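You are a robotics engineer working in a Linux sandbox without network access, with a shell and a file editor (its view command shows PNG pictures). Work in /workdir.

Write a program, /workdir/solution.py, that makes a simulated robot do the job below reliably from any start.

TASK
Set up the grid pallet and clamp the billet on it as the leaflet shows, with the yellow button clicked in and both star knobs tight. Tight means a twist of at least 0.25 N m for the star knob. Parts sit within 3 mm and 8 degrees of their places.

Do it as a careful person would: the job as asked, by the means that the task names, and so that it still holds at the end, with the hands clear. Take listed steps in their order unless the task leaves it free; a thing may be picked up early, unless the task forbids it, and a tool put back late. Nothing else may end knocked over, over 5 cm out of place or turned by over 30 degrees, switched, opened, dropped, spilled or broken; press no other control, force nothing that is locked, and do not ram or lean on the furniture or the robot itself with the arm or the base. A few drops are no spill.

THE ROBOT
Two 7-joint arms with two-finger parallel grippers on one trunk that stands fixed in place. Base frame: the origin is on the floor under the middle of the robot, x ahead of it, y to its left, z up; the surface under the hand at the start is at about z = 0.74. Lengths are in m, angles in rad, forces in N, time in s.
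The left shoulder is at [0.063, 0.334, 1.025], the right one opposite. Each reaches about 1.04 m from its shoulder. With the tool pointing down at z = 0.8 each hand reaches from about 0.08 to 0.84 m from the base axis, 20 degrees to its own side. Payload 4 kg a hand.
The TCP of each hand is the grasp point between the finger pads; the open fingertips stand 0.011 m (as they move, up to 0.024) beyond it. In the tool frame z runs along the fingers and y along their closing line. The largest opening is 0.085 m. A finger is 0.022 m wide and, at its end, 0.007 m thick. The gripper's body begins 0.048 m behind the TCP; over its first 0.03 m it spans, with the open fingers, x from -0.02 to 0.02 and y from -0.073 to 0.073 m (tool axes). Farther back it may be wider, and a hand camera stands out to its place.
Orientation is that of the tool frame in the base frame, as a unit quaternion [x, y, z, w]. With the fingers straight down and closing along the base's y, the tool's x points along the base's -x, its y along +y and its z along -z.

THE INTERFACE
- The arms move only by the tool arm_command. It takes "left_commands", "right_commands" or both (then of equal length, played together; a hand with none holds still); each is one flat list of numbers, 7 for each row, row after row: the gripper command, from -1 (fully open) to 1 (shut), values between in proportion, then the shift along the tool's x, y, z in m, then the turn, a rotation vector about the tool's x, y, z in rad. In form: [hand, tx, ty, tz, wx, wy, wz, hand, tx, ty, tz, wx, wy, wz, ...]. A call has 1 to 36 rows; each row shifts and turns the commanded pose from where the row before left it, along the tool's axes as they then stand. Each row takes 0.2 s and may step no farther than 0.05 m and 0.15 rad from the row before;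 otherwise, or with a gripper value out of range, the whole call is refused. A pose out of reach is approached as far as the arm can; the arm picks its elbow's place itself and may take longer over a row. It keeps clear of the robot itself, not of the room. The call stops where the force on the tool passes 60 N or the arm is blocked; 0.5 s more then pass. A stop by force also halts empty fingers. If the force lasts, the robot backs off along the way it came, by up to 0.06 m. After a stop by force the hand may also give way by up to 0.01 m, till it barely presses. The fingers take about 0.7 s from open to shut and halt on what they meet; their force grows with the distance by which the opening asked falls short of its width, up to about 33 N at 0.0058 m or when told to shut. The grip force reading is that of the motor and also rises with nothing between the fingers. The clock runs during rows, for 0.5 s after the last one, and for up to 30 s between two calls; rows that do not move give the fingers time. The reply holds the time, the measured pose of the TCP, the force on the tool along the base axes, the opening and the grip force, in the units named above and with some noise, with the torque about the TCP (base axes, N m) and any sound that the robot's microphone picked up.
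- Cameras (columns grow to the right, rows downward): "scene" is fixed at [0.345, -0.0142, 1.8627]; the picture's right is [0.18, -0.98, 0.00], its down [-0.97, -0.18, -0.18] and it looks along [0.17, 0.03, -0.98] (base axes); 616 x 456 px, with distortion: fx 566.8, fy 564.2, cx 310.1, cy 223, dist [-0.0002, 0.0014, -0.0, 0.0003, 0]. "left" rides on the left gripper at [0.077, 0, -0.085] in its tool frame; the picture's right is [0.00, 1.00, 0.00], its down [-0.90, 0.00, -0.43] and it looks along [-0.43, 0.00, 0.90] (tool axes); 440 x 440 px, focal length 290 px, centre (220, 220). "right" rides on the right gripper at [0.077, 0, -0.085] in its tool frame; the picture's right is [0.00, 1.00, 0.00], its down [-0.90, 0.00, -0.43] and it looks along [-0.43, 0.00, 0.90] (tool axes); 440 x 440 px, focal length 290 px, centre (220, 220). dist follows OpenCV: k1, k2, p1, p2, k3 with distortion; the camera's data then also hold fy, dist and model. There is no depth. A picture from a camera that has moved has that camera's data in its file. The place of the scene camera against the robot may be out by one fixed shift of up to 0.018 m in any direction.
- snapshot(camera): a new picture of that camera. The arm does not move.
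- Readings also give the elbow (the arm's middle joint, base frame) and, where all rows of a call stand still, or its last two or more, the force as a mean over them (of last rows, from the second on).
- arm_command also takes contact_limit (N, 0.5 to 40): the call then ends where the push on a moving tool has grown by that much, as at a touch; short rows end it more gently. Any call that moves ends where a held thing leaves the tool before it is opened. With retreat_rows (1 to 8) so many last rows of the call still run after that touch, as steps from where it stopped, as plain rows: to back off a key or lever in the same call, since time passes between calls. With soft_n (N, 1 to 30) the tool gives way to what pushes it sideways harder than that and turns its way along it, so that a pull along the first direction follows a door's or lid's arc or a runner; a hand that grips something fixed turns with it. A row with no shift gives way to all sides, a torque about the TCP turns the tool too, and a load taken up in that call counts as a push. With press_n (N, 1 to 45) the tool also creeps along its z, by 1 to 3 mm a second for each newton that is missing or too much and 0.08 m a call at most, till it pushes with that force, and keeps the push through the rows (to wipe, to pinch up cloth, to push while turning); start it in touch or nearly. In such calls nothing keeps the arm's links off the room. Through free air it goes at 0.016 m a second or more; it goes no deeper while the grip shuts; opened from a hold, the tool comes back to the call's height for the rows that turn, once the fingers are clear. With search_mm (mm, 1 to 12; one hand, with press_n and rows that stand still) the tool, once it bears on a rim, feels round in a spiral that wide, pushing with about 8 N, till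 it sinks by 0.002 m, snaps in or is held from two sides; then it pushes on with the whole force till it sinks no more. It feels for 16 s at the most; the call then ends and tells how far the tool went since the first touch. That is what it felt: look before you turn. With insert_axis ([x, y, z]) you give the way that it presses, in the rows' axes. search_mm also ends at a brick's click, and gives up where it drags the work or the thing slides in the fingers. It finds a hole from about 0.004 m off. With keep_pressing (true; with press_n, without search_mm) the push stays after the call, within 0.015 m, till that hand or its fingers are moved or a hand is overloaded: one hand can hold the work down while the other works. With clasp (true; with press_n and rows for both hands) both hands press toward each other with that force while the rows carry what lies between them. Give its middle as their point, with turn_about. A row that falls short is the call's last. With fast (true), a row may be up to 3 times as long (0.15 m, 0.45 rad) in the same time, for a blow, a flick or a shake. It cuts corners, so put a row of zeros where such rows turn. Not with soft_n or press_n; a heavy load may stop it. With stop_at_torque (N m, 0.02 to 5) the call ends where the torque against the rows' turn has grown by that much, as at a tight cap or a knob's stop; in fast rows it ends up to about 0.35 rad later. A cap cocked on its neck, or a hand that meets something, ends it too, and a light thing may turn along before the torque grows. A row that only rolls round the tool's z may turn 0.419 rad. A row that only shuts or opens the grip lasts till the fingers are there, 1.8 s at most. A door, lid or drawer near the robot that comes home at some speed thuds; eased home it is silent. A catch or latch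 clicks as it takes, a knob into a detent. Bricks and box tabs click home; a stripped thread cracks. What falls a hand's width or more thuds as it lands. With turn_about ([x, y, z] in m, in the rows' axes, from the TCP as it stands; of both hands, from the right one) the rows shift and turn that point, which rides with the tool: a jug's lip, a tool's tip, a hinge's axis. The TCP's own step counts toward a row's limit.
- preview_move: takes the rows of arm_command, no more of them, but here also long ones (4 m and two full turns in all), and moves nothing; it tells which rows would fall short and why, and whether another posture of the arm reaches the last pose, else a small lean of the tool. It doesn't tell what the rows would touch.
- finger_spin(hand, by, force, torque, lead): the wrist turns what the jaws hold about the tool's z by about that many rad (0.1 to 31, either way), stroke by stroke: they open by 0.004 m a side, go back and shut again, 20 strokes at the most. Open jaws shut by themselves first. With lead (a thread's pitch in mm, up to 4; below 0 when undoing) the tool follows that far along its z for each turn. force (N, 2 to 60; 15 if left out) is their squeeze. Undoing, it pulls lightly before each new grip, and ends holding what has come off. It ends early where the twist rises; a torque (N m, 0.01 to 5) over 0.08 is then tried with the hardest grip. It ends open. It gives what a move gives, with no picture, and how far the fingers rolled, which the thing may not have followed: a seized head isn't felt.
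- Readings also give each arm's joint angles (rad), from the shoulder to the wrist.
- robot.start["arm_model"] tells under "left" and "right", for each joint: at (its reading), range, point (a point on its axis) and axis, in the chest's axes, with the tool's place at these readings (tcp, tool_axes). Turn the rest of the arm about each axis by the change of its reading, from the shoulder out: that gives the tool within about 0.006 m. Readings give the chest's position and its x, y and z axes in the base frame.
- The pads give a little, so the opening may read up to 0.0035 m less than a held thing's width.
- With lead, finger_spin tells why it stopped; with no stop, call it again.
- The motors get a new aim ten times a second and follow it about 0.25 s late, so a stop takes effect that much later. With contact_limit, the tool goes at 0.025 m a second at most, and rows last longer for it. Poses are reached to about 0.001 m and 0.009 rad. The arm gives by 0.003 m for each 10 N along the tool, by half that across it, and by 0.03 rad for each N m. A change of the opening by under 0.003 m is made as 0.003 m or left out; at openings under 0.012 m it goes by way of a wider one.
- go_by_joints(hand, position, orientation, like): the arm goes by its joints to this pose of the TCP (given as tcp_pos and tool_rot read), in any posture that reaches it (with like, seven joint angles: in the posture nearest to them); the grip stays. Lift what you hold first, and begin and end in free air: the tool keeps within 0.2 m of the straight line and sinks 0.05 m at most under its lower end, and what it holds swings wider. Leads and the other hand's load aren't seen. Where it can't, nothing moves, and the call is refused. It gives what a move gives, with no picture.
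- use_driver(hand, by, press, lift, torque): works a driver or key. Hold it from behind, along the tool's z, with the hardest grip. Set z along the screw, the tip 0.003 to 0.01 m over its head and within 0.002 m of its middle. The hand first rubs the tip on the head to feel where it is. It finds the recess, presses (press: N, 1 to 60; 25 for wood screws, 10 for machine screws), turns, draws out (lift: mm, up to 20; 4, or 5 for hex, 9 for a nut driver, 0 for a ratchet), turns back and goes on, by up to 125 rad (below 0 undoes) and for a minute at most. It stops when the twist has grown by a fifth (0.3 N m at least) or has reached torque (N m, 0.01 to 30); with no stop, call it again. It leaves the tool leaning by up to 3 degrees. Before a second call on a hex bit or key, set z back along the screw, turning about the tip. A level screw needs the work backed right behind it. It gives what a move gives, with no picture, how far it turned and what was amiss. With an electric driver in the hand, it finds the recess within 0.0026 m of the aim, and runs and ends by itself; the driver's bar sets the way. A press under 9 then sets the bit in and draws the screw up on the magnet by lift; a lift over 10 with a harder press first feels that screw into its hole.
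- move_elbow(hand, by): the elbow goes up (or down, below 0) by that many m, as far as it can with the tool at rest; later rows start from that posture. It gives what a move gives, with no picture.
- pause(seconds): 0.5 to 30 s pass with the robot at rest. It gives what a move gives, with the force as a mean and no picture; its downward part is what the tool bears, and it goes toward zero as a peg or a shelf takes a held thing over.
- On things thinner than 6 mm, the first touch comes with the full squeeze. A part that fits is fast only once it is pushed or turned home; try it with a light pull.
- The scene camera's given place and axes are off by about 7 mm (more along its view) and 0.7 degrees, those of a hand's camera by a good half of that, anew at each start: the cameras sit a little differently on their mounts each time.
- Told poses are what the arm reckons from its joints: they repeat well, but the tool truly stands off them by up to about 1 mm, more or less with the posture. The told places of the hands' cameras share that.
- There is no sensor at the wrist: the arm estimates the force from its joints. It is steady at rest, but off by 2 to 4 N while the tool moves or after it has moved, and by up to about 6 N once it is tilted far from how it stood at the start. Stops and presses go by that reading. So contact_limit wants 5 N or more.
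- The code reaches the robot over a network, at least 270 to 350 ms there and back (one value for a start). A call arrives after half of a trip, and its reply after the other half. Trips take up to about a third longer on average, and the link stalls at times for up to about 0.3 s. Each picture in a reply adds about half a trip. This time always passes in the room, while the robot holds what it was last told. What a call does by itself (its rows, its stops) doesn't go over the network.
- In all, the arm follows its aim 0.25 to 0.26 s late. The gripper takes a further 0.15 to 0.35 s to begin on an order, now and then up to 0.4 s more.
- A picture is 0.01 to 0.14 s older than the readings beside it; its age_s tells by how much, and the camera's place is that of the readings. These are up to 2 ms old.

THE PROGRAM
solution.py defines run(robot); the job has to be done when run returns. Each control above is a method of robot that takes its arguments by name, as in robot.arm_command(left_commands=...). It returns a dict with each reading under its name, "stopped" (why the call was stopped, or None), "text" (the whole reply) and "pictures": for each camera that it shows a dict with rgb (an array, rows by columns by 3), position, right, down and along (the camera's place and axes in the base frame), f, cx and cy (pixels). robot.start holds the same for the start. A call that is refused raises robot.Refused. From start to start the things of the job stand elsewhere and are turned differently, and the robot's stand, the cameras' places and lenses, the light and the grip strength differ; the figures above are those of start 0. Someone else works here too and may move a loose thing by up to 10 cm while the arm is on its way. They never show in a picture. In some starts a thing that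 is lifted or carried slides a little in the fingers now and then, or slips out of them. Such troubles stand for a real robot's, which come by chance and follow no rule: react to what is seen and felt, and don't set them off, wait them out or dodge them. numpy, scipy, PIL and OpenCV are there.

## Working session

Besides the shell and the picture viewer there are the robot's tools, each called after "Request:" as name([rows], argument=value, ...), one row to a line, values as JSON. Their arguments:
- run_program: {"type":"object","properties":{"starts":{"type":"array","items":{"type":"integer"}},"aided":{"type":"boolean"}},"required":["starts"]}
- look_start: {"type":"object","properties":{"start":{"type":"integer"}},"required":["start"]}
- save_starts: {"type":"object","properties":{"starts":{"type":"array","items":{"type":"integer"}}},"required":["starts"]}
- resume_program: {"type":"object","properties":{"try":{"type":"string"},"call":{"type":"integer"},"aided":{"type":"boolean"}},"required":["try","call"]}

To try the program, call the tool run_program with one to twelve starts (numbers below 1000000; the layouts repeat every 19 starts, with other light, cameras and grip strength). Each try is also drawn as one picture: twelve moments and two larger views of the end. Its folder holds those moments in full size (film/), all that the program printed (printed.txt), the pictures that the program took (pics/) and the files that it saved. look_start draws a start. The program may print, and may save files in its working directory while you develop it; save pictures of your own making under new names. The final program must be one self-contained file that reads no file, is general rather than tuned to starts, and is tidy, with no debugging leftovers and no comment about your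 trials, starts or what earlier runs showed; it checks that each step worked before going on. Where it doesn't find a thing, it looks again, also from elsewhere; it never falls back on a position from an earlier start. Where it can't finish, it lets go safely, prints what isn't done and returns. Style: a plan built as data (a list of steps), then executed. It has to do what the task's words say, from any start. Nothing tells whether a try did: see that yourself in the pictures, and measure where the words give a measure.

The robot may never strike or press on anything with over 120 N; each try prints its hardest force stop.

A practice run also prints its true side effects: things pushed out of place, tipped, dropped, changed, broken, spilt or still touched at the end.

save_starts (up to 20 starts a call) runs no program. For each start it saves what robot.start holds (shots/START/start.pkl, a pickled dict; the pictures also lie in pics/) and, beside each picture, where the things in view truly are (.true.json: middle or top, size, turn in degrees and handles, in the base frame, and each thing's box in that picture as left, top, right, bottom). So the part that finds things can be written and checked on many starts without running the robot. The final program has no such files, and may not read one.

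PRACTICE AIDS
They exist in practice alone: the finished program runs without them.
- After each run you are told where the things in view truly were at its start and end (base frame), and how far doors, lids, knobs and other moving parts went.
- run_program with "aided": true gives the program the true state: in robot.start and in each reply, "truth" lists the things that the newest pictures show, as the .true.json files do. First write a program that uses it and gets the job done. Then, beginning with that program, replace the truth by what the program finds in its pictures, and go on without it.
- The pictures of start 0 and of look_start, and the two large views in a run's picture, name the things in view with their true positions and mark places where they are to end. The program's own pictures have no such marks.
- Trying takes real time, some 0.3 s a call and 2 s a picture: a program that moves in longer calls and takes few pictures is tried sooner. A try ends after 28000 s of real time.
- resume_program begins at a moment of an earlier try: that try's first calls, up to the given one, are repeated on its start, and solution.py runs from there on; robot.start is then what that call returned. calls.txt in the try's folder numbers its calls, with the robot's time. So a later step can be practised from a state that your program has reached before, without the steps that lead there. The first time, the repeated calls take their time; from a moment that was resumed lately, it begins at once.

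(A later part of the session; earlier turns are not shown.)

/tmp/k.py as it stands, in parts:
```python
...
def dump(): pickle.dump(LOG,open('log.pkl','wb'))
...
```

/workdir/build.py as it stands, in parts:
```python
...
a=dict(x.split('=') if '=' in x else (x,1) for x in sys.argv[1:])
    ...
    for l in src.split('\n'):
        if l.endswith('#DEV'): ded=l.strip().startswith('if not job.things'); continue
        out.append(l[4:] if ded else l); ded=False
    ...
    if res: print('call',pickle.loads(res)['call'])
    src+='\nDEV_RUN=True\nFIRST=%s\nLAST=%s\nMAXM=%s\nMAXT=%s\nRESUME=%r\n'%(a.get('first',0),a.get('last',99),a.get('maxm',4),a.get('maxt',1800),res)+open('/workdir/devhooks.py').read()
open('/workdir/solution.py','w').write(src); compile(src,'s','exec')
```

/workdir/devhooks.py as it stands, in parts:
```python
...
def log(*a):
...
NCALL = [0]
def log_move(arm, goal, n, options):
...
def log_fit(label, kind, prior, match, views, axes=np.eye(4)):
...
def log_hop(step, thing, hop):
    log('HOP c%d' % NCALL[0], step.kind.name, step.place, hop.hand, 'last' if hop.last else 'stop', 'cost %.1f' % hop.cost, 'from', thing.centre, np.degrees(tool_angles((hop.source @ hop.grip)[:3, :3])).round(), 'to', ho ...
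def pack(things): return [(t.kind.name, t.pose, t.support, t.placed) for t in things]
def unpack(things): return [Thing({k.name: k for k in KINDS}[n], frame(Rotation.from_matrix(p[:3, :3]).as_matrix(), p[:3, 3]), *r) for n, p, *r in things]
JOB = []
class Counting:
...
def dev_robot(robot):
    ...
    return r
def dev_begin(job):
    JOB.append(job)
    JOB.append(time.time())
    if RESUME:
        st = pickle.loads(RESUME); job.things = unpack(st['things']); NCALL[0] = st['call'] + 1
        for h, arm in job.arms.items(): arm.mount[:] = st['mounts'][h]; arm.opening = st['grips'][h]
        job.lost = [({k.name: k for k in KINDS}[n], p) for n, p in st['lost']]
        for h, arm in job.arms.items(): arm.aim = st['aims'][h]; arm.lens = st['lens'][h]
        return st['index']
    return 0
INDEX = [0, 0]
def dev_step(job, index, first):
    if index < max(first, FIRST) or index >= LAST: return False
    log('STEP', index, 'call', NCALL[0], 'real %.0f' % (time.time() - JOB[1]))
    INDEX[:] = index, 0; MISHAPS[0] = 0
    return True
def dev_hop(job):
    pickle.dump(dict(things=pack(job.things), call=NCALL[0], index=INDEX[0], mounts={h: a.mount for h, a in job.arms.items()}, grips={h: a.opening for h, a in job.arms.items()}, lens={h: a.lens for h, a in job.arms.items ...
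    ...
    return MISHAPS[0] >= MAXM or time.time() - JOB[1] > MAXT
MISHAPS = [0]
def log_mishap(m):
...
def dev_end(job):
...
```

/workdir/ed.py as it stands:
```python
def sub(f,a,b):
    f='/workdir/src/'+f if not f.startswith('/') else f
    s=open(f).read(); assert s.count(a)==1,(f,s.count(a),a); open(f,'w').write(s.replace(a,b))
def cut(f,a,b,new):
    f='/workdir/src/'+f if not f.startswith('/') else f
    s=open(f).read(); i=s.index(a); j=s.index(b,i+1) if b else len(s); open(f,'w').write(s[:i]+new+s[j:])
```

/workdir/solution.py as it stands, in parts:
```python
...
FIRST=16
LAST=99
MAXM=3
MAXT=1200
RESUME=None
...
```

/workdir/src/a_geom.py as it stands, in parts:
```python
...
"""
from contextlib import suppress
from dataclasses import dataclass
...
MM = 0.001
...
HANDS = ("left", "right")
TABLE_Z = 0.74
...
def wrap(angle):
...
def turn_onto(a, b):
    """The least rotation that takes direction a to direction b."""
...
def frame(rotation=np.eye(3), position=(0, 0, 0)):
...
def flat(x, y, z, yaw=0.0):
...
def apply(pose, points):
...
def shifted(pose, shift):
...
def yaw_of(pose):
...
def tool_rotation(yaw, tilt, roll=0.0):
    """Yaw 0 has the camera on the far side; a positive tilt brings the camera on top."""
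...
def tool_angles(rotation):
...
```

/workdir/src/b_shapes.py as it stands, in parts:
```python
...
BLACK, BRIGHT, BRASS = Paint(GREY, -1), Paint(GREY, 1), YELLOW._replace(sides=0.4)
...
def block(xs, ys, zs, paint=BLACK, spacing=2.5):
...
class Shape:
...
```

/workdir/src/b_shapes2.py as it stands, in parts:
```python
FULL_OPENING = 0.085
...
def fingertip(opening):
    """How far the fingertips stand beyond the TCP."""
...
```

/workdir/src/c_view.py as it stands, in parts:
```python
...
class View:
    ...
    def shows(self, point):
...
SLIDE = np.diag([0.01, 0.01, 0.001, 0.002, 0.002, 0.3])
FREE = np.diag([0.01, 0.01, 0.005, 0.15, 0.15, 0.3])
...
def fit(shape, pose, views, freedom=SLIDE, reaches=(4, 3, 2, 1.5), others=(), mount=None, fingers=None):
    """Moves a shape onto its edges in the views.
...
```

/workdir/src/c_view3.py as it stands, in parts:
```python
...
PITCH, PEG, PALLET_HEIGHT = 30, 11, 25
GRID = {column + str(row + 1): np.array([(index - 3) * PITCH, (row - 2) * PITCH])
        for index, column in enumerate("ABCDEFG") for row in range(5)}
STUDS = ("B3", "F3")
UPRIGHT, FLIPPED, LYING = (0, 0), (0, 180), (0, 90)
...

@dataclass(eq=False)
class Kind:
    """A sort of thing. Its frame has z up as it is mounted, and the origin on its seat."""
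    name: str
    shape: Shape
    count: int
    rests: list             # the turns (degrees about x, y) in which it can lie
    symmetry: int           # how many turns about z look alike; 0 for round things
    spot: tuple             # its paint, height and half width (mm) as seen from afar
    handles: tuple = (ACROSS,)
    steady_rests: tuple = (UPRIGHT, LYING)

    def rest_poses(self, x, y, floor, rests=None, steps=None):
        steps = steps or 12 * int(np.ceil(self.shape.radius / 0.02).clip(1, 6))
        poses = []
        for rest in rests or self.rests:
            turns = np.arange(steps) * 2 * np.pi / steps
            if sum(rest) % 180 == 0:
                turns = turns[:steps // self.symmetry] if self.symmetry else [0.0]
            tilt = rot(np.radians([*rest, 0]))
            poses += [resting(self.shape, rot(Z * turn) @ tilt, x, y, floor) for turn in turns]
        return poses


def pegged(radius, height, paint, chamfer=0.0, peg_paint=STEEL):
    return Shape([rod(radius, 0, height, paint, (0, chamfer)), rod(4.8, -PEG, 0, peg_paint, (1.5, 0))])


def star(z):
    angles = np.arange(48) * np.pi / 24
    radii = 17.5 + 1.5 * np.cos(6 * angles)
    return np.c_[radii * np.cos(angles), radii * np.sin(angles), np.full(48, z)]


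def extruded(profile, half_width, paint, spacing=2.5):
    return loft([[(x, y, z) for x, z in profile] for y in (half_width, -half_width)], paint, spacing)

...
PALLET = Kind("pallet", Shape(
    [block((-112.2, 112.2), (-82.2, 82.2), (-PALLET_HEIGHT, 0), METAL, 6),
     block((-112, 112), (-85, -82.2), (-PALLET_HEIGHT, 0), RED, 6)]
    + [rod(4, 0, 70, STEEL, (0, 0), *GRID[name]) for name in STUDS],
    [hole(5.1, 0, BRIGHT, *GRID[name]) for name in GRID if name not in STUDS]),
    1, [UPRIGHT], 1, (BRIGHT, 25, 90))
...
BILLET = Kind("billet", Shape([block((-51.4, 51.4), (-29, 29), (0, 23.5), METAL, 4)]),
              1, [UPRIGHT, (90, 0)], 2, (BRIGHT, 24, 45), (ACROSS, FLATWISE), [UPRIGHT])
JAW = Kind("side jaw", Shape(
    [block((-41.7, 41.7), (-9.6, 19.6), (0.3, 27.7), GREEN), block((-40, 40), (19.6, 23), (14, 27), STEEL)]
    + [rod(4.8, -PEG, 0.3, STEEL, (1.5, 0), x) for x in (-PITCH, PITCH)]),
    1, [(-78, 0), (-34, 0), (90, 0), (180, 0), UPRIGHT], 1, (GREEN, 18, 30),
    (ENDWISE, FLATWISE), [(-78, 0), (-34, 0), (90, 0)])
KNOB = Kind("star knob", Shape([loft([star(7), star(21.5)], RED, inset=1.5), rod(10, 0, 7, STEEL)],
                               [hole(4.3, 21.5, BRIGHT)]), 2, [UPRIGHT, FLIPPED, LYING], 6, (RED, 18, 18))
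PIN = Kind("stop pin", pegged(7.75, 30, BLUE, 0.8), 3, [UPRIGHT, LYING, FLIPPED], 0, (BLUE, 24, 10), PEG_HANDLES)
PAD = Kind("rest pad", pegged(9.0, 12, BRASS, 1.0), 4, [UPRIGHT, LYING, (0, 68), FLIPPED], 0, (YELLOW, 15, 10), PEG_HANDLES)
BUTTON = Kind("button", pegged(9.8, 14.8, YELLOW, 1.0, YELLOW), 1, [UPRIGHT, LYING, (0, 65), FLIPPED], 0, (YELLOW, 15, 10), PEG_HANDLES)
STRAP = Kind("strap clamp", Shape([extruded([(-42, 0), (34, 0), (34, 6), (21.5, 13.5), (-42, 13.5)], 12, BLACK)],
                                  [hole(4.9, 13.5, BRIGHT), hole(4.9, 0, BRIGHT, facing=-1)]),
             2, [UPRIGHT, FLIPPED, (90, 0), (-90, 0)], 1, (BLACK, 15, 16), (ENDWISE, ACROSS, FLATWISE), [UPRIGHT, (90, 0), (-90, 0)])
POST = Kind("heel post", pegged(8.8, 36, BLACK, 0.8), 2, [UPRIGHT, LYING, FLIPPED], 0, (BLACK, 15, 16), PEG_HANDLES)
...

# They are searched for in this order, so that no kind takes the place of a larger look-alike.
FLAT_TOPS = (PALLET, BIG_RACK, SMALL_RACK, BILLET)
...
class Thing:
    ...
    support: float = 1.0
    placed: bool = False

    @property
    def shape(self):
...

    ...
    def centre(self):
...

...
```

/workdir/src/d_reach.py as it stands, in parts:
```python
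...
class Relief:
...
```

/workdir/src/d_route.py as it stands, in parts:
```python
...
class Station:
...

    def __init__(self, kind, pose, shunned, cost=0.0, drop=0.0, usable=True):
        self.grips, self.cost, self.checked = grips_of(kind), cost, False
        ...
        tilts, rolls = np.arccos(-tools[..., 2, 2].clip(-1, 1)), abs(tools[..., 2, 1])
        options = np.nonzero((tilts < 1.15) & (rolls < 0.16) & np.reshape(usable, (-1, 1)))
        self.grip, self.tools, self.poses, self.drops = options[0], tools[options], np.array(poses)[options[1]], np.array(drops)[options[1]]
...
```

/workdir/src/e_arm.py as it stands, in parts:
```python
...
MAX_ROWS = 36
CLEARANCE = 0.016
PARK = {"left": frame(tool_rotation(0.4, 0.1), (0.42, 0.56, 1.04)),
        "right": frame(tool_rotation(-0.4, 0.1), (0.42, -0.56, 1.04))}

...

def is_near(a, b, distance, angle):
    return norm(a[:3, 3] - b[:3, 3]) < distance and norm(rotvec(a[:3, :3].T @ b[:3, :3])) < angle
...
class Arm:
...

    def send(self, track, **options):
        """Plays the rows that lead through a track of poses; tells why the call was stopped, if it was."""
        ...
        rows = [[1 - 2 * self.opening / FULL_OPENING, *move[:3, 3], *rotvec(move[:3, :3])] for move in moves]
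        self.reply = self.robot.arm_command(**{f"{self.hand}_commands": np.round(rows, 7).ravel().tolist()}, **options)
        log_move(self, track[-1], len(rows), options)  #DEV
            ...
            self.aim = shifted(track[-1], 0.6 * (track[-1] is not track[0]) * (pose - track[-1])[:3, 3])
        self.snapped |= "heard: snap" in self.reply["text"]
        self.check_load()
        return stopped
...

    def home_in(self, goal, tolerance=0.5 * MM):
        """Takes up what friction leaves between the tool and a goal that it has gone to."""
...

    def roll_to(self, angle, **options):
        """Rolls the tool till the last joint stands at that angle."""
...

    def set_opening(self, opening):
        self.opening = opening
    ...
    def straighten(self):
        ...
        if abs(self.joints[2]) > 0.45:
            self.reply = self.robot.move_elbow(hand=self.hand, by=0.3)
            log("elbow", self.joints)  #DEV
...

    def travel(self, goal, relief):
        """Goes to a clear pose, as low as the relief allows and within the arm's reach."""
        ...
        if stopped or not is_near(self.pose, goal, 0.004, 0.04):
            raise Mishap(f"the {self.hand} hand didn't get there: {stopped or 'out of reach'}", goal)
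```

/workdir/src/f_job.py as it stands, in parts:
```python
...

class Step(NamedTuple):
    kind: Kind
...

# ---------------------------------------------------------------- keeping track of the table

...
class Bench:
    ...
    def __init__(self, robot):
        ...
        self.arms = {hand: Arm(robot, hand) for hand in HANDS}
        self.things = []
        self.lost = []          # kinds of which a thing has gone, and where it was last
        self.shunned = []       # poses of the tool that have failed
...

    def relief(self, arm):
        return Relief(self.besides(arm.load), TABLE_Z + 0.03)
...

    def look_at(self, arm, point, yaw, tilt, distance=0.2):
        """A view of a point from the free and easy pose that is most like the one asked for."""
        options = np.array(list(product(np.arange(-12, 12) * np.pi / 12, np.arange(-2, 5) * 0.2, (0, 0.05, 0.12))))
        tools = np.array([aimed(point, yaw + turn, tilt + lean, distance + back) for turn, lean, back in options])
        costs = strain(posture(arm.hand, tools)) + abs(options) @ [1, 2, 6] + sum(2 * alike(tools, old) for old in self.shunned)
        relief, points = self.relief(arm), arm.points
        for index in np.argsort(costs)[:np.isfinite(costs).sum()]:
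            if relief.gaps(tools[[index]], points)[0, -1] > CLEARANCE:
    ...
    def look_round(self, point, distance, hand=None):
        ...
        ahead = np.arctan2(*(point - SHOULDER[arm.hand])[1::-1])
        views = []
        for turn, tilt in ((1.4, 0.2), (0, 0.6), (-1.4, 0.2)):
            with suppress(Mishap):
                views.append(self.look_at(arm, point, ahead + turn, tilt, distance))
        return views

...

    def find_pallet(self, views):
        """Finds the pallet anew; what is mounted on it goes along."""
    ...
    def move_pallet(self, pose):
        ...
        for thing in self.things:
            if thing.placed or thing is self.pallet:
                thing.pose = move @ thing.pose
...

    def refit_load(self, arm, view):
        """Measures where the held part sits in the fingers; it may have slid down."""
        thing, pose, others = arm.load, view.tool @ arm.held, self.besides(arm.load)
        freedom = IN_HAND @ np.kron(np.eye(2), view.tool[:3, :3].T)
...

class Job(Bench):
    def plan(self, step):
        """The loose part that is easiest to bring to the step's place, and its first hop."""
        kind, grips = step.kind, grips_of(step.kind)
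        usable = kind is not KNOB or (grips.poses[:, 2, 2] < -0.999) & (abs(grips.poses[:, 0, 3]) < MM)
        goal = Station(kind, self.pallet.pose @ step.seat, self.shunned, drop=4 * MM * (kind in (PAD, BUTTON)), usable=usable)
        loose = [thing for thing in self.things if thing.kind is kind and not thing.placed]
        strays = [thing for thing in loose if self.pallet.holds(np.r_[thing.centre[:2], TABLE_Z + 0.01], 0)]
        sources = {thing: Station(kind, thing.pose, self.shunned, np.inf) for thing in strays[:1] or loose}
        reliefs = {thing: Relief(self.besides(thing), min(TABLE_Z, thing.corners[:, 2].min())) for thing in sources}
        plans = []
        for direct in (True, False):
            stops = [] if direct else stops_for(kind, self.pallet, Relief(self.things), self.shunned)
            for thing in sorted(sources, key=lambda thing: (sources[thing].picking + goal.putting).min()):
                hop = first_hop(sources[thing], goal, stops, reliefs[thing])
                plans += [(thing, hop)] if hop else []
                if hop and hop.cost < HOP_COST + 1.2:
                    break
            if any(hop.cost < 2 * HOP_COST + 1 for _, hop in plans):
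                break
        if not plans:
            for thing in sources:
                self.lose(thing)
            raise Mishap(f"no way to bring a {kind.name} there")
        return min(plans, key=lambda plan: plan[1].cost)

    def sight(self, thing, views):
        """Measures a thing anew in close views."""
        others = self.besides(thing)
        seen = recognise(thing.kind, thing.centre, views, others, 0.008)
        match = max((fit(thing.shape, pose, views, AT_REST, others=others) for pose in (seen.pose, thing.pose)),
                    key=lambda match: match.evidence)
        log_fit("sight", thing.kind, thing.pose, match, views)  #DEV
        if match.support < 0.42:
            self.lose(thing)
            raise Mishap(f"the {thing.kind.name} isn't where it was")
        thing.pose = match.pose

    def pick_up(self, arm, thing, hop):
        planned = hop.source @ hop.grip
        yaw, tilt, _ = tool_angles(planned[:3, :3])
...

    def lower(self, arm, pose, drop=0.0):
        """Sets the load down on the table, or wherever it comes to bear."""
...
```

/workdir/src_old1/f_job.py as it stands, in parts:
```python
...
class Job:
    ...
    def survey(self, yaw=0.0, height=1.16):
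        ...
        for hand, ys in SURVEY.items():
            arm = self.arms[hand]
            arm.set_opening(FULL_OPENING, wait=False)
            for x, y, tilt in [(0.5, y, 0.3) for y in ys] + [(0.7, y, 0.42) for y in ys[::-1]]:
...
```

```bash
cd /workdir; export OMP_NUM_THREADS=1 OPENBLAS_NUM_THREADS=1; cp -r src src_old2; python3 - <<'E'
from ed import *
# ---- things
sub('c_view3.py','''    placed: bool = False
''','''    steps: tuple = ()       # those of the plan that are done with it
''')
sub('c_view3.py','''# They are searched''','''HEADROOM = Kind("headroom", Shape([block((-125, 125), (-100, 100), (0, 92), BRIGHT, 50)]), 1, [UPRIGHT], 2, ())

# They are searched''')
# ---- arm
cut('e_arm.py','    def roll_to(self','    def set_opening','''    def spin(self, torque):
        """Screws down what is between the fingers; tells how far they rolled if the twist then held them."""
        self.call("finger_spin", hand=self.hand, by=31, force=20, torque=torque, lead=THREAD_PITCH)
        self.aim, self.opening = self.pose, self.width
        log_move(self, self.aim, 0, {"spin": [k for k in self.reply if not k.startswith(HANDS)]})  #DEV
        stopped = self.reply["stopped"]
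        if stopped and "torque" not in stopped:
            raise Mishap(f"the turning stopped: {stopped}")
        return float(self.reply["text"].split("fingers rolled:")[1].split()[0]) if stopped else np.inf

''')
sub('e_arm.py','''CLEARANCE = 0.016
''','''CLEARANCE = 0.016
THREAD_PITCH = 1.25
''')
sub('e_arm.py','''    def send(self, track''','''    def call(self, control, **arguments):
        try:
            self.reply = getattr(self.robot, control)(**arguments)
        except self.robot.Refused as refusal:
            raise Mishap(f"{control} was refused: {refusal}") from refusal
        self.snapped |= "heard: snap" in self.reply["text"]

    def send(self, track''')
sub('e_arm.py','''self.reply = self.robot.arm_command(**{f''','''self.call("arm_command", **{f''')
sub('e_arm.py','''        self.snapped |= "heard: snap" in self.reply["text"]
        self.check_load()''','''        self.check_load()''')
sub('e_arm.py','''self.reply = self.robot.move_elbow(hand=self.hand, by=0.3)''','''self.call("move_elbow", hand=self.hand, by=0.3)''')
sub('e_arm.py','''    def home_in(self''','''    def feel_to(self, height, step=0.005, force=7):
        """Moves gently up or down to a height; tells whether it touched something on the way."""
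        return self.feel([at_height(self.aim, height)], step, force)

    def home_in(self''')
sub('e_arm.py','''def is_near(a''','''def at_height(pose, height):
    return raised(pose, height - pose[2, 3])


def is_near(a''')
sub('e_arm.py','''    def travel(self''','''    def rise(self, relief, force=12):
        """Goes straight up till it is clear; tells whether something held it back."""
        goal = self.clear_above(self.aim, relief)
        return self.feel([goal], force=force) and self.pose[2, 3] < goal[2, 3] - 3 * MM

    def travel(self''')
sub('e_arm.py',"""{stopped or 'out of reach'}""","""{stopped or 'it fell short'}""")
# ---- job
cut('f_job.py','class Step(','# ---------------------------------------------------------------- keeping','''@dataclass(eq=False)
class Step:
    action: str                 # the method of Job that does it
    kind: Kind
    place: str
    seat: np.ndarray = None     # the part's final pose on the pallet
    way: tuple = ((0, 0, PEG + 2.5),)       # its last stretch, as offsets from the seat (mm)
    proud: float = 0.0          # how far above its seat it may stay for now (mm)

    def __str__(self):
        return f"{self.action} the {self.kind.name} on {self.place}"


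def on_grid(action, kind, name, height=0.0, yaw=0.0, **options):
    return Step(action, kind, name, flat(*GRID[name] * MM, height * MM, yaw), **options)


PLAN = [
    *(on_grid("mount", PAD, name) for name in ("C3", "E3", "C2", "E2")),
    *(on_grid("mount", PIN, name) for name in ("B2", "C4", "E4")),
    *(on_grid("mount", POST, name) for name in ("A3", "G3")),
    on_grid("mount", BUTTON, "G5", proud=4),
    on_grid("click", BUTTON, "G5"),
    Step("inspect", PALLET, "the table"),
    Step("mount", BILLET, "the pads", flat(0, -7.5 * MM, 12 * MM), ((1, -3, 61), (2, -3, 1.5), (-0.5, 0.7, 1.5))),
    Step("mount", JAW, "C1 and E1", flat(0, -60 * MM, 0), ((0, -3, 26), (0, -3, PEG + 2.5), (0, 0, PEG + 2.5))),
    *(on_grid("mount", STRAP, name, 35.5, yaw, way=((0, 0, 37),)) for name, yaw in zip(STUDS, (0, np.pi))),
    *(on_grid("mount", WASHER, name, 50, way=((0, 0, 22.5),)) for name in STUDS),
    *(on_grid("mount", KNOB, name, 59.5, way=((0, 0, 13),), proud=6) for name in STUDS),
    *(on_grid("tighten", KNOB, name, 59.5) for name in STUDS),
]
ATTEMPTS = 12
TORQUE = 0.45


''')
sub('f_job.py','''        self.things = []
''','''        self.arm = self.arms["right"]       # the one at work
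        self.things = []
''')
cut('f_job.py','    def relief(self, arm):','    def look_at','''    def relief(self, wary=False):
        """What the arm at work has to keep clear of; if wary, also all that may have got onto the pallet."""
        unknown = [Thing(HEADROOM, self.pallet.pose)] if wary and self.things else []
        return Relief(self.besides(self.arm.load) + unknown, TABLE_Z + (0.05 if wary else 0.03))

    def park(self):
        if not is_near(self.arm.aim, PARK[self.arm.hand], 0.03, 0.2):
            self.arm.travel(PARK[self.arm.hand], self.relief(wary=True))

    def take_arm(self, hand):
        """Puts that hand to work, once the other one is out of its way."""
        if hand != self.arm.hand:
            self.park()
        self.arm = self.arms[hand]
        return self.arm

''')
sub('f_job.py','def look_at(self, arm, point, yaw, tilt, distance=0.2):','def look_at(self, point, yaw, tilt, distance, relief):')
sub('f_job.py','''        options = np.array(list(product(np.arange(-12''','''        arm = self.arm
        options = np.array(list(product(np.arange(-12''')
sub('f_job.py','''        relief, points = self.relief(arm), arm.points
        for index''','''        points = arm.points
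        for index''')
sub('f_job.py','''        views = []
        for turn, tilt in ((1.4, 0.2), (0, 0.6), (-1.4, 0.2)):
            with suppress(Mishap):
                views.append(self.look_at(arm, point, ahead + turn, tilt, distance))
''','''        views, relief = [], self.relief(wary=True)
        for turn, tilt in ((1.4, 0.2), (0, 0.6), (-1.4, 0.2)):
            with suppress(Mishap):
                views.append(self.look_at(point, ahead + turn, tilt, distance, relief))
''')
cut('f_job.py','''        views = []
        for hand, ys in SURVEY''','    def find_pallet','''        views, relief = [], self.relief(wary=True)
        for hand, ys in SURVEY.items():
            arm = self.take_arm(hand)
            arm.opening = FULL_OPENING
            for (x, tilt), order in zip(rows, (1, -1, 1)):
                for y in ys[::order]:
                    with suppress(Mishap):
                        arm.travel(aimed(np.array([x, y, height]), yaw, tilt, 0), relief)
                    views.append(arm.look())
        return views

''')
sub('f_job.py','if thing.placed or thing is self.pallet:','if thing.steps or thing is self.pallet:')
sub('f_job.py','def refit_load(self, arm, view):','def refit_load(self, view):')
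sub('f_job.py','''        thing, pose, others = arm.load, view''','''        arm = self.arm
        thing, pose, others = arm.load, view''')
cut('f_job.py','class Job(Bench):',None,'''class Job(Bench):
    @property
    def pending(self):
        return [step for step in PLAN if not any(step in thing.steps for thing in self.things)]

    def sits(self, step, pose, tolerance):
        """Whether a part in this pose is where the step wants it."""
        error = inv(self.pallet.pose @ step.seat) @ pose
        turn = wrap(yaw_of(error) * step.kind.symmetry) / step.kind.symmetry if step.kind.symmetry in (1, 2) else 0
        height = error[2, 3] - np.clip(error[2, 3], 0, step.proud * MM)
        return norm([*error[:2, 3], height]) < tolerance and error[2, 2] > np.cos(0.1) and abs(turn) < 0.11

    def part_at(self, step):
        """The part that is in the step's seat, or on its way down into it."""
        step = next(other for other in PLAN if other.kind is step.kind and other.place == step.place)
        return next((thing for thing in self.things if thing.kind is step.kind and self.sits(step, thing.pose, 2 * MM)), None)

    def plan(self, step):
        """The loose part that is easiest to bring to the step's place, and its first hop."""
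        kind, grips = step.kind, grips_of(step.kind)
        goal = Station(kind, self.pallet.pose @ raised(step.seat, step.proud * MM * (kind is KNOB)), self.shunned,
                       drop=4 * MM * (kind in (PAD, BUTTON)))
        loose = [thing for thing in self.things if thing.kind is kind and not thing.steps]
        strays = [thing for thing in loose if self.pallet.holds(np.r_[thing.centre[:2], TABLE_Z + 0.01], 0)]
        sources = {thing: Station(kind, thing.pose, self.shunned, np.inf) for thing in strays[:1] or loose}
        reliefs = {thing: Relief(self.besides(thing), min(TABLE_Z, thing.corners[:, 2].min())) for thing in sources}
        plans = []
        for direct in (True, False):
            stops = [] if direct else stops_for(kind, self.pallet, Relief(self.things), self.shunned)
            for thing in sorted(sources, key=lambda thing: (sources[thing].picking + goal.putting).min()):
                hop = first_hop(sources[thing], goal, stops, reliefs[thing])
                plans += [(thing, hop)] if hop else []
                if hop and hop.cost < HOP_COST + 1.2:
                    break
            if any(hop.cost < 2 * HOP_COST + 1 for _, hop in plans):
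                break
        if not plans:
            for thing in sources:
                self.lose(thing)
            raise Mishap(f"no way to bring a {kind.name} there")
        return min(plans, key=lambda plan: plan[1].cost)

    def sight(self, thing, views):
        """Measures a thing anew in close views."""
        others = self.besides(thing)
        seen = recognise(thing.kind, thing.centre, views, others, 0.008)
        match = max((fit(thing.shape, pose, views, AT_REST, others=others) for pose in (seen.pose, thing.pose)),
                    key=lambda match: match.evidence)
        log_fit("sight", thing.kind, thing.pose, match, views)  #DEV
        if match.support < 0.42:
            self.lose(thing)
            raise Mishap(f"the {thing.kind.name} isn't where it was")
        thing.pose = match.pose

    def pick_up(self, thing, hop):
        arm, relief, planned = self.arm, self.relief(), hop.source @ hop.grip
        yaw, tilt, _ = tool_angles(planned[:3, :3])
        arm.opening = opening_for(hop.width)
        views = [self.look_at(thing.centre, yaw, 0.05 if tilt > 0.25 else 0.45, 0.17 + thing.shape.radius, relief)]
        arm.travel(arm.clear_above(planned, relief), relief)
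        views.append(arm.look())
        self.sight(thing, views)
        thing.pose = like_pose(thing.kind, thing.pose, hop.source)
        tool = thing.pose @ hop.grip
        if not is_near(tool, planned, 0.006, 0.2):
            raise Mishap(f"the {thing.kind.name} lies otherwise than it seemed")
        over = raised(tool, thing.corners[:, 2].max() - apply(tool, arm.points)[:, 2].min() + 3 * MM)
        if not arm.feel([at_height(tool, arm.aim[2, 3]), over]):
            arm.home_in(over, min(0.8 * MM, (arm.opening - hop.width) / 4))
            arm.feel([tool])
        if arm.pose[2, 3] > tool[2, 3] + 2.5 * MM:
            raise Mishap(f"the fingers met something beside the {thing.kind.name}", tool)
        arm.set_opening(0)
        if abs(arm.width - hop.width + MM) > 4 * MM:
            arm.set_opening(opening_for(hop.width))
            raise Mishap(f"the grip on the {thing.kind.name} failed", tool)
        held = inv(arm.pose) @ thing.pose
        off_centre = apply(held, thing.shape.centre) - apply(inv(hop.grip), thing.shape.centre)
        arm.load, arm.held = thing, shifted(held, -Y * off_centre[1])
        if arm.rise(self.relief()):
            self.let_go()
            raise Mishap(f"the {thing.kind.name} doesn't come free", tool)

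    def let_go(self):
        """Opens the fingers a little and draws them up."""
        arm = self.arm
        arm.load = None
        arm.set_opening(opening_for(arm.width + MM))
        arm.follow([arm.clear_above(arm.aim, self.relief())], 0.015)

    def lower(self, pose, drop=0.0):
        """Sets the load down on the table, or wherever it comes to bear."""
        arm, relief = self.arm, self.relief()
        arm.travel(arm.clear_above(raised(pose, drop) @ inv(arm.held), relief), relief)
        self.refit_load(arm.look())
        tool = raised(pose, drop or -2 * MM) @ inv(arm.held)
        arm.feel([at_height(tool, arm.aim[2, 3]), tool], force=6)

    def insert(self, hop, step):
        """Brings the load along the step's way into its seat."""
        arm, relief = self.arm, self.relief()
        seat = at_height(inv(self.pallet.pose) @ hop.target, step.seat[2, 3])
        start, depth = np.add(step.way[0], [0, 0, 4]), max(step.proud, hop.drop / MM)

        def tool_at(*offset):
            return self.pallet.pose @ shifted(seat, np.multiply(offset, MM)) @ inv(arm.held)

        def measure():
            view = arm.look()
            self.refit_load(view)
            self.refit_pallet([view])

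        def is_in():
            log("seated at", (arm.pose - tool_at(0, 0, 0))[:3, 3] * 1000)  #DEV
            return arm.pose[2, 3] < tool_at(0, 0, depth + 2.7)[2, 3]

        arm.travel(arm.clear_above(tool_at(*start), relief), relief)
        measure()
        if arm.feel([at_height(tool_at(*start), arm.aim[2, 3]), tool_at(*start)]):
            raise Mishap(f"the {step.kind.name} met something on its way down", arm.pose)
        for _ in range(3):
            measure()
            for offset in step.way:
                arm.feel([tool_at(*offset)], force=8)
            if len(step.way) == 1:
                arm.home_in(tool_at(*step.way[0]))
            bottom = tool_at(*step.way[-1][:2], hop.drop / MM or depth - 1.5)
            arm.feel([bottom], 0.002, 6)
            if not is_in():
                arm.feel_to(bottom[2, 3], 0.0015, 12)
            if not is_in():
                arm.feel_round()
            if is_in() or arm.feel_to(tool_at(*start)[2, 3], force=12):
                return
            arm.follow([tool_at(*start)], 0.01)
        raise Mishap(f"the {step.kind.name} doesn't go in", arm.pose)

    def recover(self, hop):
        """Frees the hand after a mishap: a load that it still holds goes back where it came from."""
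        arm, thing = self.arm, self.arm.load
        over_seat = thing and hop.last and norm((thing.pose - hop.target)[:2, 3]) < 0.015
        with suppress(Mishap):
            if thing and arm.width > 4 * MM:
                if not arm.rise(self.relief()):
                    self.lower(hop.source)
                self.let_go()
        if arm.load and arm.width > 4 * MM:
            with suppress(Mishap):
                arm.feel_to(TABLE_Z)
            self.let_go()
        elif arm.load and over_seat:
            thing.pose = hop.target
        elif arm.load:
            self.lose(thing)
        arm.load = None
        arm.rise(self.relief(wary=True), 20)

    def hop(self, step):
        """Moves a part one hop nearer to the step's place."""
        thing, hop = self.plan(step)
        log_hop(step, thing, hop)  #DEV
        self.take_arm(hop.hand).snapped = False
        try:
            self.pick_up(thing, hop)
            if hop.last:
                self.insert(hop, step)
                thing.pose = like_pose(thing.kind, self.pallet.pose @ raised(step.seat, step.proud * MM), thing.pose)
            else:
                self.lower(hop.target, hop.drop)
                thing.pose = hop.target
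            self.let_go()
        except Mishap as mishap:
            self.note(step, mishap)
            self.recover(hop)

    def match_seat(self, thing, step, views, freedom):
        """The best fit of a part to the views, starting from the poses that it may have in its seat."""
        seat = like_pose(thing.kind, self.pallet.pose @ step.seat, thing.pose)
        turns = np.arange(4) * np.pi / 12 if thing.kind is KNOB else [0]
        heights = {0, step.proud * MM, max(0, round((thing.pose - seat)[2, 3], 3))}
        match = max((fit(thing.shape, seat @ flat(0, 0, height, turn), views, freedom, (8, 6, 4, 3, 2, 1.5), self.besides(thing))
                     for height, turn in product(heights, turns)), key=lambda match: match.evidence)
        log_fit("placed e%.0f" % match.evidence, thing.kind, seat, match, views)  #DEV
        return match

    def confirm(self, thing, step):
        """Looks whether a part sits as the step wants it, and again from other sides in case of doubt."""
        views = [self.arm.look()]
        for freedom, tolerance in ((SLIDE, 2 * MM), (FREE, 3 * MM)):
            if freedom is FREE or not views[0].shows(thing.centre):
                views += self.look_round(thing.centre, 0.18, self.arm.hand)
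            steps, thing.steps = thing.steps, (*thing.steps, step)
            try:
                self.refit_pallet(views)
            finally:
                thing.steps = steps
            match = self.match_seat(thing, step, views, freedom)
            if match.support > 0.45 and self.sits(step, match.pose, tolerance):
                seat = self.pallet.pose @ step.seat
                height = np.clip((match.pose - seat)[2, 3], 0, step.proud * MM)
                thing.pose = frame(match.pose[:3, :3], raised(seat, height)[:3, 3])
                thing.steps += (step,)
                return
        thing.steps = ()
        if match.support > 0.45:
            thing.pose = match.pose
        else:
            self.sight(thing, views)
        raise Mishap(f"the {thing.kind.name} doesn't sit right")

    def hover(self, thing, height, opening, tilts):
        """Brings the handiest arm over a mounted part; gives the pose that has the fingertips on its axis."""
        point, relief = apply(thing.pose, Z * height), Relief(self.besides(thing))
        turns = [tool_rotation(yaw, tilt) for yaw, tilt in product(np.arange(24) * np.pi / 12, tilts)]
        tools = np.array([frame(turn, point - turn @ [-0.009 * (turn[2, 0] > 0.1), 0, fingertip(opening)]) for turn in turns])
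        costs = [strain(posture(hand, tools)) + 0.2 * norm(tools - self.arms[hand].aim, axis=(1, 2)) for hand in HANDS]
        costs += 3 * tools[:, 2, 0] + relief.crowding(tools, opening) + sum(2 * alike(tools, old) for old in self.shunned)
        hand_index, index = np.unravel_index(costs.argmin(), costs.shape)
        arm, relief, on_pallet = self.take_arm(HANDS[hand_index]), self.relief(), inv(self.pallet.pose) @ tools[index]
        arm.opening = opening_for(opening + 0.008)
        arm.travel(arm.clear_above(tools[index], relief), relief)
        self.refit_pallet([arm.look()])
        tool = self.pallet.pose @ on_pallet
        arm.home_in(at_height(tool, arm.aim[2, 3]))
        return tool

    def mount(self, step):
        if not self.part_at(step):
            if all(thing.steps for thing in self.things if thing.kind is step.kind) and not self.search_for(step.kind):
                raise Mishap(f"no {step.kind.name} is to be seen")
            self.hop(step)
        if thing := self.part_at(step):
            self.confirm(thing, step)

    def click(self, step):
        """Pushes the button home with the tips of the shut fingers."""
        thing = self.part_at(step)
        tool = self.hover(thing, 0.015, 0, (0, 0.25, 0.5, 0.75))
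        self.arm.set_opening(0)
        self.arm.feel([raised(tool, -0.004)], force=6)
        for force in (20, 36):
            self.arm.feel_to(tool[2, 3] - 0.04, 0.0015, force)
            log("click", (self.arm.pose - tool)[:3, 3] * 1000, [arm.snapped for arm in self.arms.values()])  #DEV
            if any(arm.snapped for arm in self.arms.values()):
                break
        self.arm.follow([raised(tool, 0.025)], 0.015)
        self.arm.set_opening(0.04)
        self.confirm(thing, step)

    def tighten(self, step):
        """Turns the knob down till it holds the torque twice in a row."""
        thing = self.part_at(step)
        tool = self.hover(thing, 0.005, 0.035, (0,))
        try:
            if self.arm.feel([tool]):
                raise Mishap("the fingers met something beside the knob", tool)
            self.arm.home_in(tool)
            if not any(self.arm.spin(TORQUE) < 1.2 for _ in range(8)):
                raise Mishap("the knob doesn't get tight")
        finally:
            self.arm.set_opening(0.055)
            self.arm.rise(self.relief(), 20)
        self.confirm(thing, step)

    def inspect(self, step=None):
        """Looks at the pallet from three sides: the steps of a part that has left its seat are undone."""
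        views = self.look_round(self.pallet.centre, 0.25, self.arm.hand)
        self.refit_pallet(views)
        for thing in [thing for thing in self.things[1:] if thing.steps]:
            match = self.match_seat(thing, thing.steps[-1], views, SLIDE)
            if match.evidence < -15 or match.support > 0.6 and not self.sits(thing.steps[-1], match.pose, 3.5 * MM):
                self.lose(thing)
        if self.lost:
            raise Mishap(f"a {self.lost[0][0].name} has left its seat")
        self.pallet.steps += (step,)

    def note(self, step, mishap):
        print(f"{step}: {mishap}")
        log_mishap(mishap)  #DEV
        if mishap.tool is not None:
            self.shunned.append(mishap.tool)

    def find_lost(self):
        while self.lost:
            kind, point = self.lost.pop()
            if kind is PALLET:
                self.find_pallet(self.survey())
            else:
                self.search_for(kind, point)

    def work(self):
        """Does the steps in their order, each as often as it takes, within reason."""
        attempts = Counter()
        if not dev_begin(self):  #DEV
            self.take_stock()
        while self.pending and attempts[self.pending[0]] < ATTEMPTS:
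            step = self.pending[0]
            attempts[step] += 1
            if dev_step(self, step, attempts[step]): break  #DEV
            try:
                self.find_lost()
                getattr(self, step.action)(step)
            except Mishap as mishap:
                self.note(step, mishap)
        self.inspect()

    def withdraw(self):
        for self.arm in (self.arm, *self.arms.values()):
            with suppress(Mishap):
                self.arm.opening = FULL_OPENING
                self.park()


def like_pose(kind, pose, like):
    """Of the poses in which a part looks the same as in this one, the one most like another."""
    if kind.symmetry == 0:
        return frame(turn_onto(like[:3, 2], pose[:3, 2]) @ like[:3, :3], pose[:3, 3])
    return max(pose @ spins_of(kind), key=lambda other: np.sum(other[:3, :3] * like[:3, :3]))


def run(robot):
    robot = dev_robot(robot)  #DEV
    job = Job(robot)
    try:
        job.work()
    except Mishap as mishap:
        print(mishap)
    job.withdraw()
    for step in job.pending:
        print("not done:", step)
    dev_end(job)  #DEV
''')
sub('a_geom.py','from contextlib','from collections import Counter\nfrom contextlib')
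sub('f_job.py',"kind, grips = step.kind, grips_of(step.kind)\n        goal","kind = step.kind\n        goal")
sub('d_route.py',", drop=0.0, usable=True):",", drop=0.0):")
sub('d_route.py'," & np.reshape(usable, (-1, 1)))",")")
H='/workdir/devhooks.py'
cut(H,'def pack(things)','JOB = []','''def pack(things): return [(t.kind.name, t.pose, t.support, tuple(ALL.index(s) for s in t.steps if s)) for t in things]
def unpack(things): return [Thing({k.name: k for k in KINDS}[n], p, s, tuple(ALL[i] for i in st)) for n, p, s, st in things]
ALL = list(PLAN)
PLAN[:] = ALL[FIRST:LAST]
''')
cut(H,'def dev_begin(job):','MISHAPS = [0]','''def dev_begin(job):
    JOB.append(job)
    JOB.append(time.time())
    if RESUME:
        st = pickle.loads(RESUME); job.things = unpack(st['things']); NCALL[0] = st['call'] + 1
        for h, arm in job.arms.items(): arm.mount[:] = st['mounts'][h]; arm.opening = st['grips'][h]
        job.lost = [({k.name: k for k in KINDS}[n], p) for n, p in st['lost']]
        for h, arm in job.arms.items(): arm.aim = st['aims'][h]; arm.lens = st['lens'][h]
        job.arm = job.arms[st['hand']]; job.shunned = st['shunned']
        return True
def dev_step(job, step, attempt):
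    index = ALL.index(step)
    if attempt == 1:
        log('STEP', index, step, 'call', NCALL[0], 'real %.0f' % (time.time() - JOB[1])); MISHAPS[0] = 0
    pickle.dump(dict(things=pack(job.things), call=NCALL[0], hand=job.arm.hand, shunned=job.shunned, mounts={h: a.mount for h, a in job.arms.items()}, grips={h: a.opening for h, a in job.arms.items()}, lens={h: a.lens for h, a in job.arms.items()}, aims={h: a.aim for h, a in job.arms.items()}, lost=[(k.name, p) for k, p in job.lost]), open('state%02d%s.pkl' % (index, 'abcdefghijklmnopqrstuvwxyz'[attempt - 1] if attempt > 1 else ''), 'wb'))
    return MISHAPS[0] >= MAXM or time.time() - JOB[1] > MAXT
''')
sub('/workdir/build.py',"startswith('if not job.things')","startswith('if not dev_begin')")
E
cat off.py; python3 build.py maxm=4 maxt=1200 first=18 && python3 -c "import solution" ; rm -f log.txt
```

```text
import sys,glob
for f in sorted(glob.glob('/workdir/src/*.py')): exec(compile(open(f).read(),f,'exec'))
DEV_RUN=False; LAST=99; RESUME=None
exec(open('/workdir/devhooks.py').read())
K={k.name:k for k in KINDS}
```

```bash
cd /workdir; export OMP_NUM_THREADS=1 OPENBLAS_NUM_THREADS=1; python3 - <<'E'
from ed import *
sub('f_job.py','''            steps, thing.steps = thing.steps, (*thing.steps, step)
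            try:
                self.refit_pallet(views)
            finally:
                thing.steps = steps
''','''            self.refit_pallet(views)
''')
sub('f_job.py','''        costs = [strain(posture(hand, tools)) + 0.2 * norm(tools - self.arms[hand].aim, axis=(1, 2)) for hand in HANDS]
''','''        costs = np.array([strain(posture(hand, tools)) + 0.2 * norm(tools - arm.aim, axis=(1, 2)) for hand, arm in self.arms.items()])
''')
sub('f_job.py','def recover(self, hop):','def recover(self, hop, step):')
sub('f_job.py','self.recover(hop)','self.recover(hop, step)')
sub('f_job.py','''        elif arm.load and over_seat:
            thing.pose = hop.target
''','''        elif arm.load and over_seat:
            thing.pose = self.resting_pose(step, hop.target)
''')
sub('f_job.py','''thing.pose = like_pose(thing.kind, self.pallet.pose @ raised(step.seat, step.proud * MM), thing.pose)
''','''thing.pose = self.resting_pose(step, thing.pose)
''')
sub('f_job.py','''    def sits(self, step''','''    def resting_pose(self, step, like):
        """The pose of a part that has just been put in the step's seat."""
        return like_pose(step.kind, self.pallet.pose @ raised(step.seat, step.proud * MM), like)

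    def sits(self, step''')
cut('f_job.py','    def inspect(self','    def note(','''    def check_seats(self):
        """Looks at the pallet from three sides: the steps of a part that has left its seat are undone."""
        views = self.look_round(self.pallet.centre, 0.25, self.arm.hand)
        self.refit_pallet(views)
        for thing in [thing for thing in self.things[1:] if thing.steps]:
            match = self.match_seat(thing, thing.steps[-1], views, SLIDE)
            if match.evidence < -15 or match.support > 0.6 and not self.sits(thing.steps[-1], match.pose, 3.5 * MM):
                print(f"a {thing.kind.name} has left its seat")
                self.lose(thing)

    def inspect(self, step):
        self.check_seats()
        if not self.lost:
            self.pallet.steps += (step,)

''')
sub('f_job.py','        self.inspect()\n','        self.check_seats()\n')
cut('f_job.py','    def withdraw(','def like_pose','''    def withdraw(self):
        """Parks the arm at work with its fingers open; the other one is parked already."""
        with suppress(Mishap):
            self.arm.rise(self.relief(wary=True), 20)
            self.arm.opening = FULL_OPENING
            self.park()


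''')
sub('/workdir/devhooks.py','PLAN[:] = ALL[FIRST:LAST]','PLAN[:] = [ALL[i] for i in ONLY] if ONLY else ALL[:LAST]')
sub('/workdir/build.py','FIRST=%s','ONLY=[%s]')
sub('/workdir/build.py',"a.get('first',0)","a.get('only','')")
sub('/workdir/off.py','LAST=99','LAST=99; ONLY=[]')
E
python3 build.py maxm=4 maxt=1200 only=9,10,11,18,19 && python3 -c "import solution" ; rm -f log.txt
```

```text
(no output)
```

Request:
run_program(starts=[7,8])

```text
start 7: the program ran to its end; ended at 328 s after 143 calls; force stops 0; side effects: none; picture: runs/019_start7/film.png
truly, at the start (base frame, m): grid pallet middle [0.584, -0.011, 0.788], turned -92.0 degrees; rest pad middle [0.712, 0.306, 0.751], turned 136.0 degrees; rest pad middle [0.715, 0.405, 0.751], turned 55.0 degrees; rest pad middle [0.403, 0.412, 0.751], turned 77.0 degrees; rest pad middle [0.489, 0.266, 0.751], turned -96.0 degrees; stop pin middle [0.584, -0.378, 0.76], turned 175.0 degrees; stop pin middle [0.707, -0.085, 0.76], turned -106.0 degrees; stop pin middle [0.659, -0.153, 0.76], turned -2.0 degrees; heel post middle [0.444, 0.44, 0.764], turned -171.0 degrees; heel post middle [0.528, 0.281, 0.764], turned -52.0 degrees; aluminium billet middle [0.435, 0.18, 0.752], turned 116.0 degrees; side jaw middle [0.406, -0.033, 0.755], turned -87.0 degrees; strap clamp middle [0.74, 0.128, 0.747], turned 128.0 degrees; thick washer middle [0.612, 0.402, 0.744], turned 137.0 degrees; strap clamp middle [0.544, 0.475, 0.747], turned 123.0 degrees; thick washer middle [0.408, 0.291, 0.744], turned 43.0 degrees
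truly, at the end (base frame, m): grid pallet middle [0.583, -0.011, 0.788], turned -92.0 degrees; rest pad middle [0.712, 0.306, 0.751], turned 136.0 degrees; rest pad middle [0.715, 0.405, 0.751], turned 55.0 degrees; rest pad middle [0.403, 0.412, 0.751], turned 77.0 degrees; rest pad middle [0.489, 0.266, 0.751], turned -96.0 degrees; stop pin middle [0.584, -0.378, 0.76], turned 175.0 degrees; stop pin middle [0.707, -0.085, 0.76], turned -106.0 degrees; stop pin middle [0.659, -0.153, 0.76], turned -2.0 degrees; heel post middle [0.444, 0.44, 0.764], turned -171.0 degrees; heel post middle [0.528, 0.281, 0.764], turned -52.0 degrees; aluminium billet middle [0.435, 0.18, 0.752], turned 116.0 degrees; side jaw middle [0.406, -0.033, 0.755], turned -87.0 degrees; strap clamp middle [0.74, 0.128, 0.747], turned 128.0 degrees; thick washer middle [0.612, 0.402, 0.744], turned 137.0 degrees; strap clamp middle [0.544, 0.475, 0.747], turned 123.0 degrees; thick washer middle [0.408, 0.291, 0.744], turned 43.0 degrees

start 8: the program ran to its end; ended at 433 s after 186 calls; force stops 0; side effects: none; picture: runs/019_start8/film.png
truly, at the start (base frame, m): grid pallet middle [0.576, 0.021, 0.788], turned -93.0 degrees; rest pad middle [0.338, 0.091, 0.751], turned -17.0 degrees; rest pad middle [0.352, 0.329, 0.751], turned -130.0 degrees; rest pad middle [0.692, 0.339, 0.751], turned 28.0 degrees; rest pad middle [0.534, 0.436, 0.751], turned -168.0 degrees; stop pin middle [0.339, -0.2, 0.76], turned 151.0 degrees; stop pin middle [0.39, -0.206, 0.76], turned 174.0 degrees; stop pin middle [0.42, -0.355, 0.76], turned 58.0 degrees; heel post middle [0.654, 0.422, 0.764], turned 48.0 degrees; heel post middle [0.524, 0.212, 0.764], turned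 63.0 degrees; aluminium billet middle [0.406, 0.214, 0.752], turned 12.0 degrees; side jaw middle [0.411, -0.073, 0.755], turned -13.0 degrees; strap clamp middle [0.481, 0.327, 0.747], turned -46.0 degrees; thick washer middle [0.398, 0.143, 0.744], turned -160.0 degrees; strap clamp middle [0.46, 0.466, 0.747], turned 22.0 degrees; thick washer middle [0.838, 0.263, 0.744], turned 105.0 degrees
truly, at the end (base frame, m): grid pallet middle [0.576, 0.021, 0.788], turned -93.0 degrees; rest pad middle [0.338, 0.091, 0.751], turned -17.0 degrees; rest pad middle [0.352, 0.329, 0.751], turned -130.0 degrees; rest pad middle [0.692, 0.339, 0.751], turned 28.0 degrees; rest pad middle [0.534, 0.436, 0.751], turned -168.0 degrees; stop pin middle [0.339, -0.2, 0.76], turned 151.0 degrees; stop pin middle [0.39, -0.206, 0.76], turned 174.0 degrees; stop pin middle [0.42, -0.355, 0.76], turned 58.0 degrees; heel post middle [0.654, 0.422, 0.764], turned 48.0 degrees; heel post middle [0.524, 0.212, 0.764], turned 63.0 degrees; aluminium billet middle [0.406, 0.214, 0.752], turned 12.0 degrees; side jaw middle [0.411, -0.073, 0.755], turned -13.0 degrees; strap clamp middle [0.481, 0.327, 0.747], turned -46.0 degrees; thick washer middle [0.398, 0.143, 0.744], turned -160.0 degrees; strap clamp middle [0.46, 0.466, 0.747], turned 22.0 degrees; thick washer middle [0.838, 0.263, 0.744], turned 105.0 degrees
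mount the button on G5: the button isn't where it was
mount the star knob on F3: the star knob slipped out of the fingers
mount the star knob on F3: the star knob isn't where it was
```

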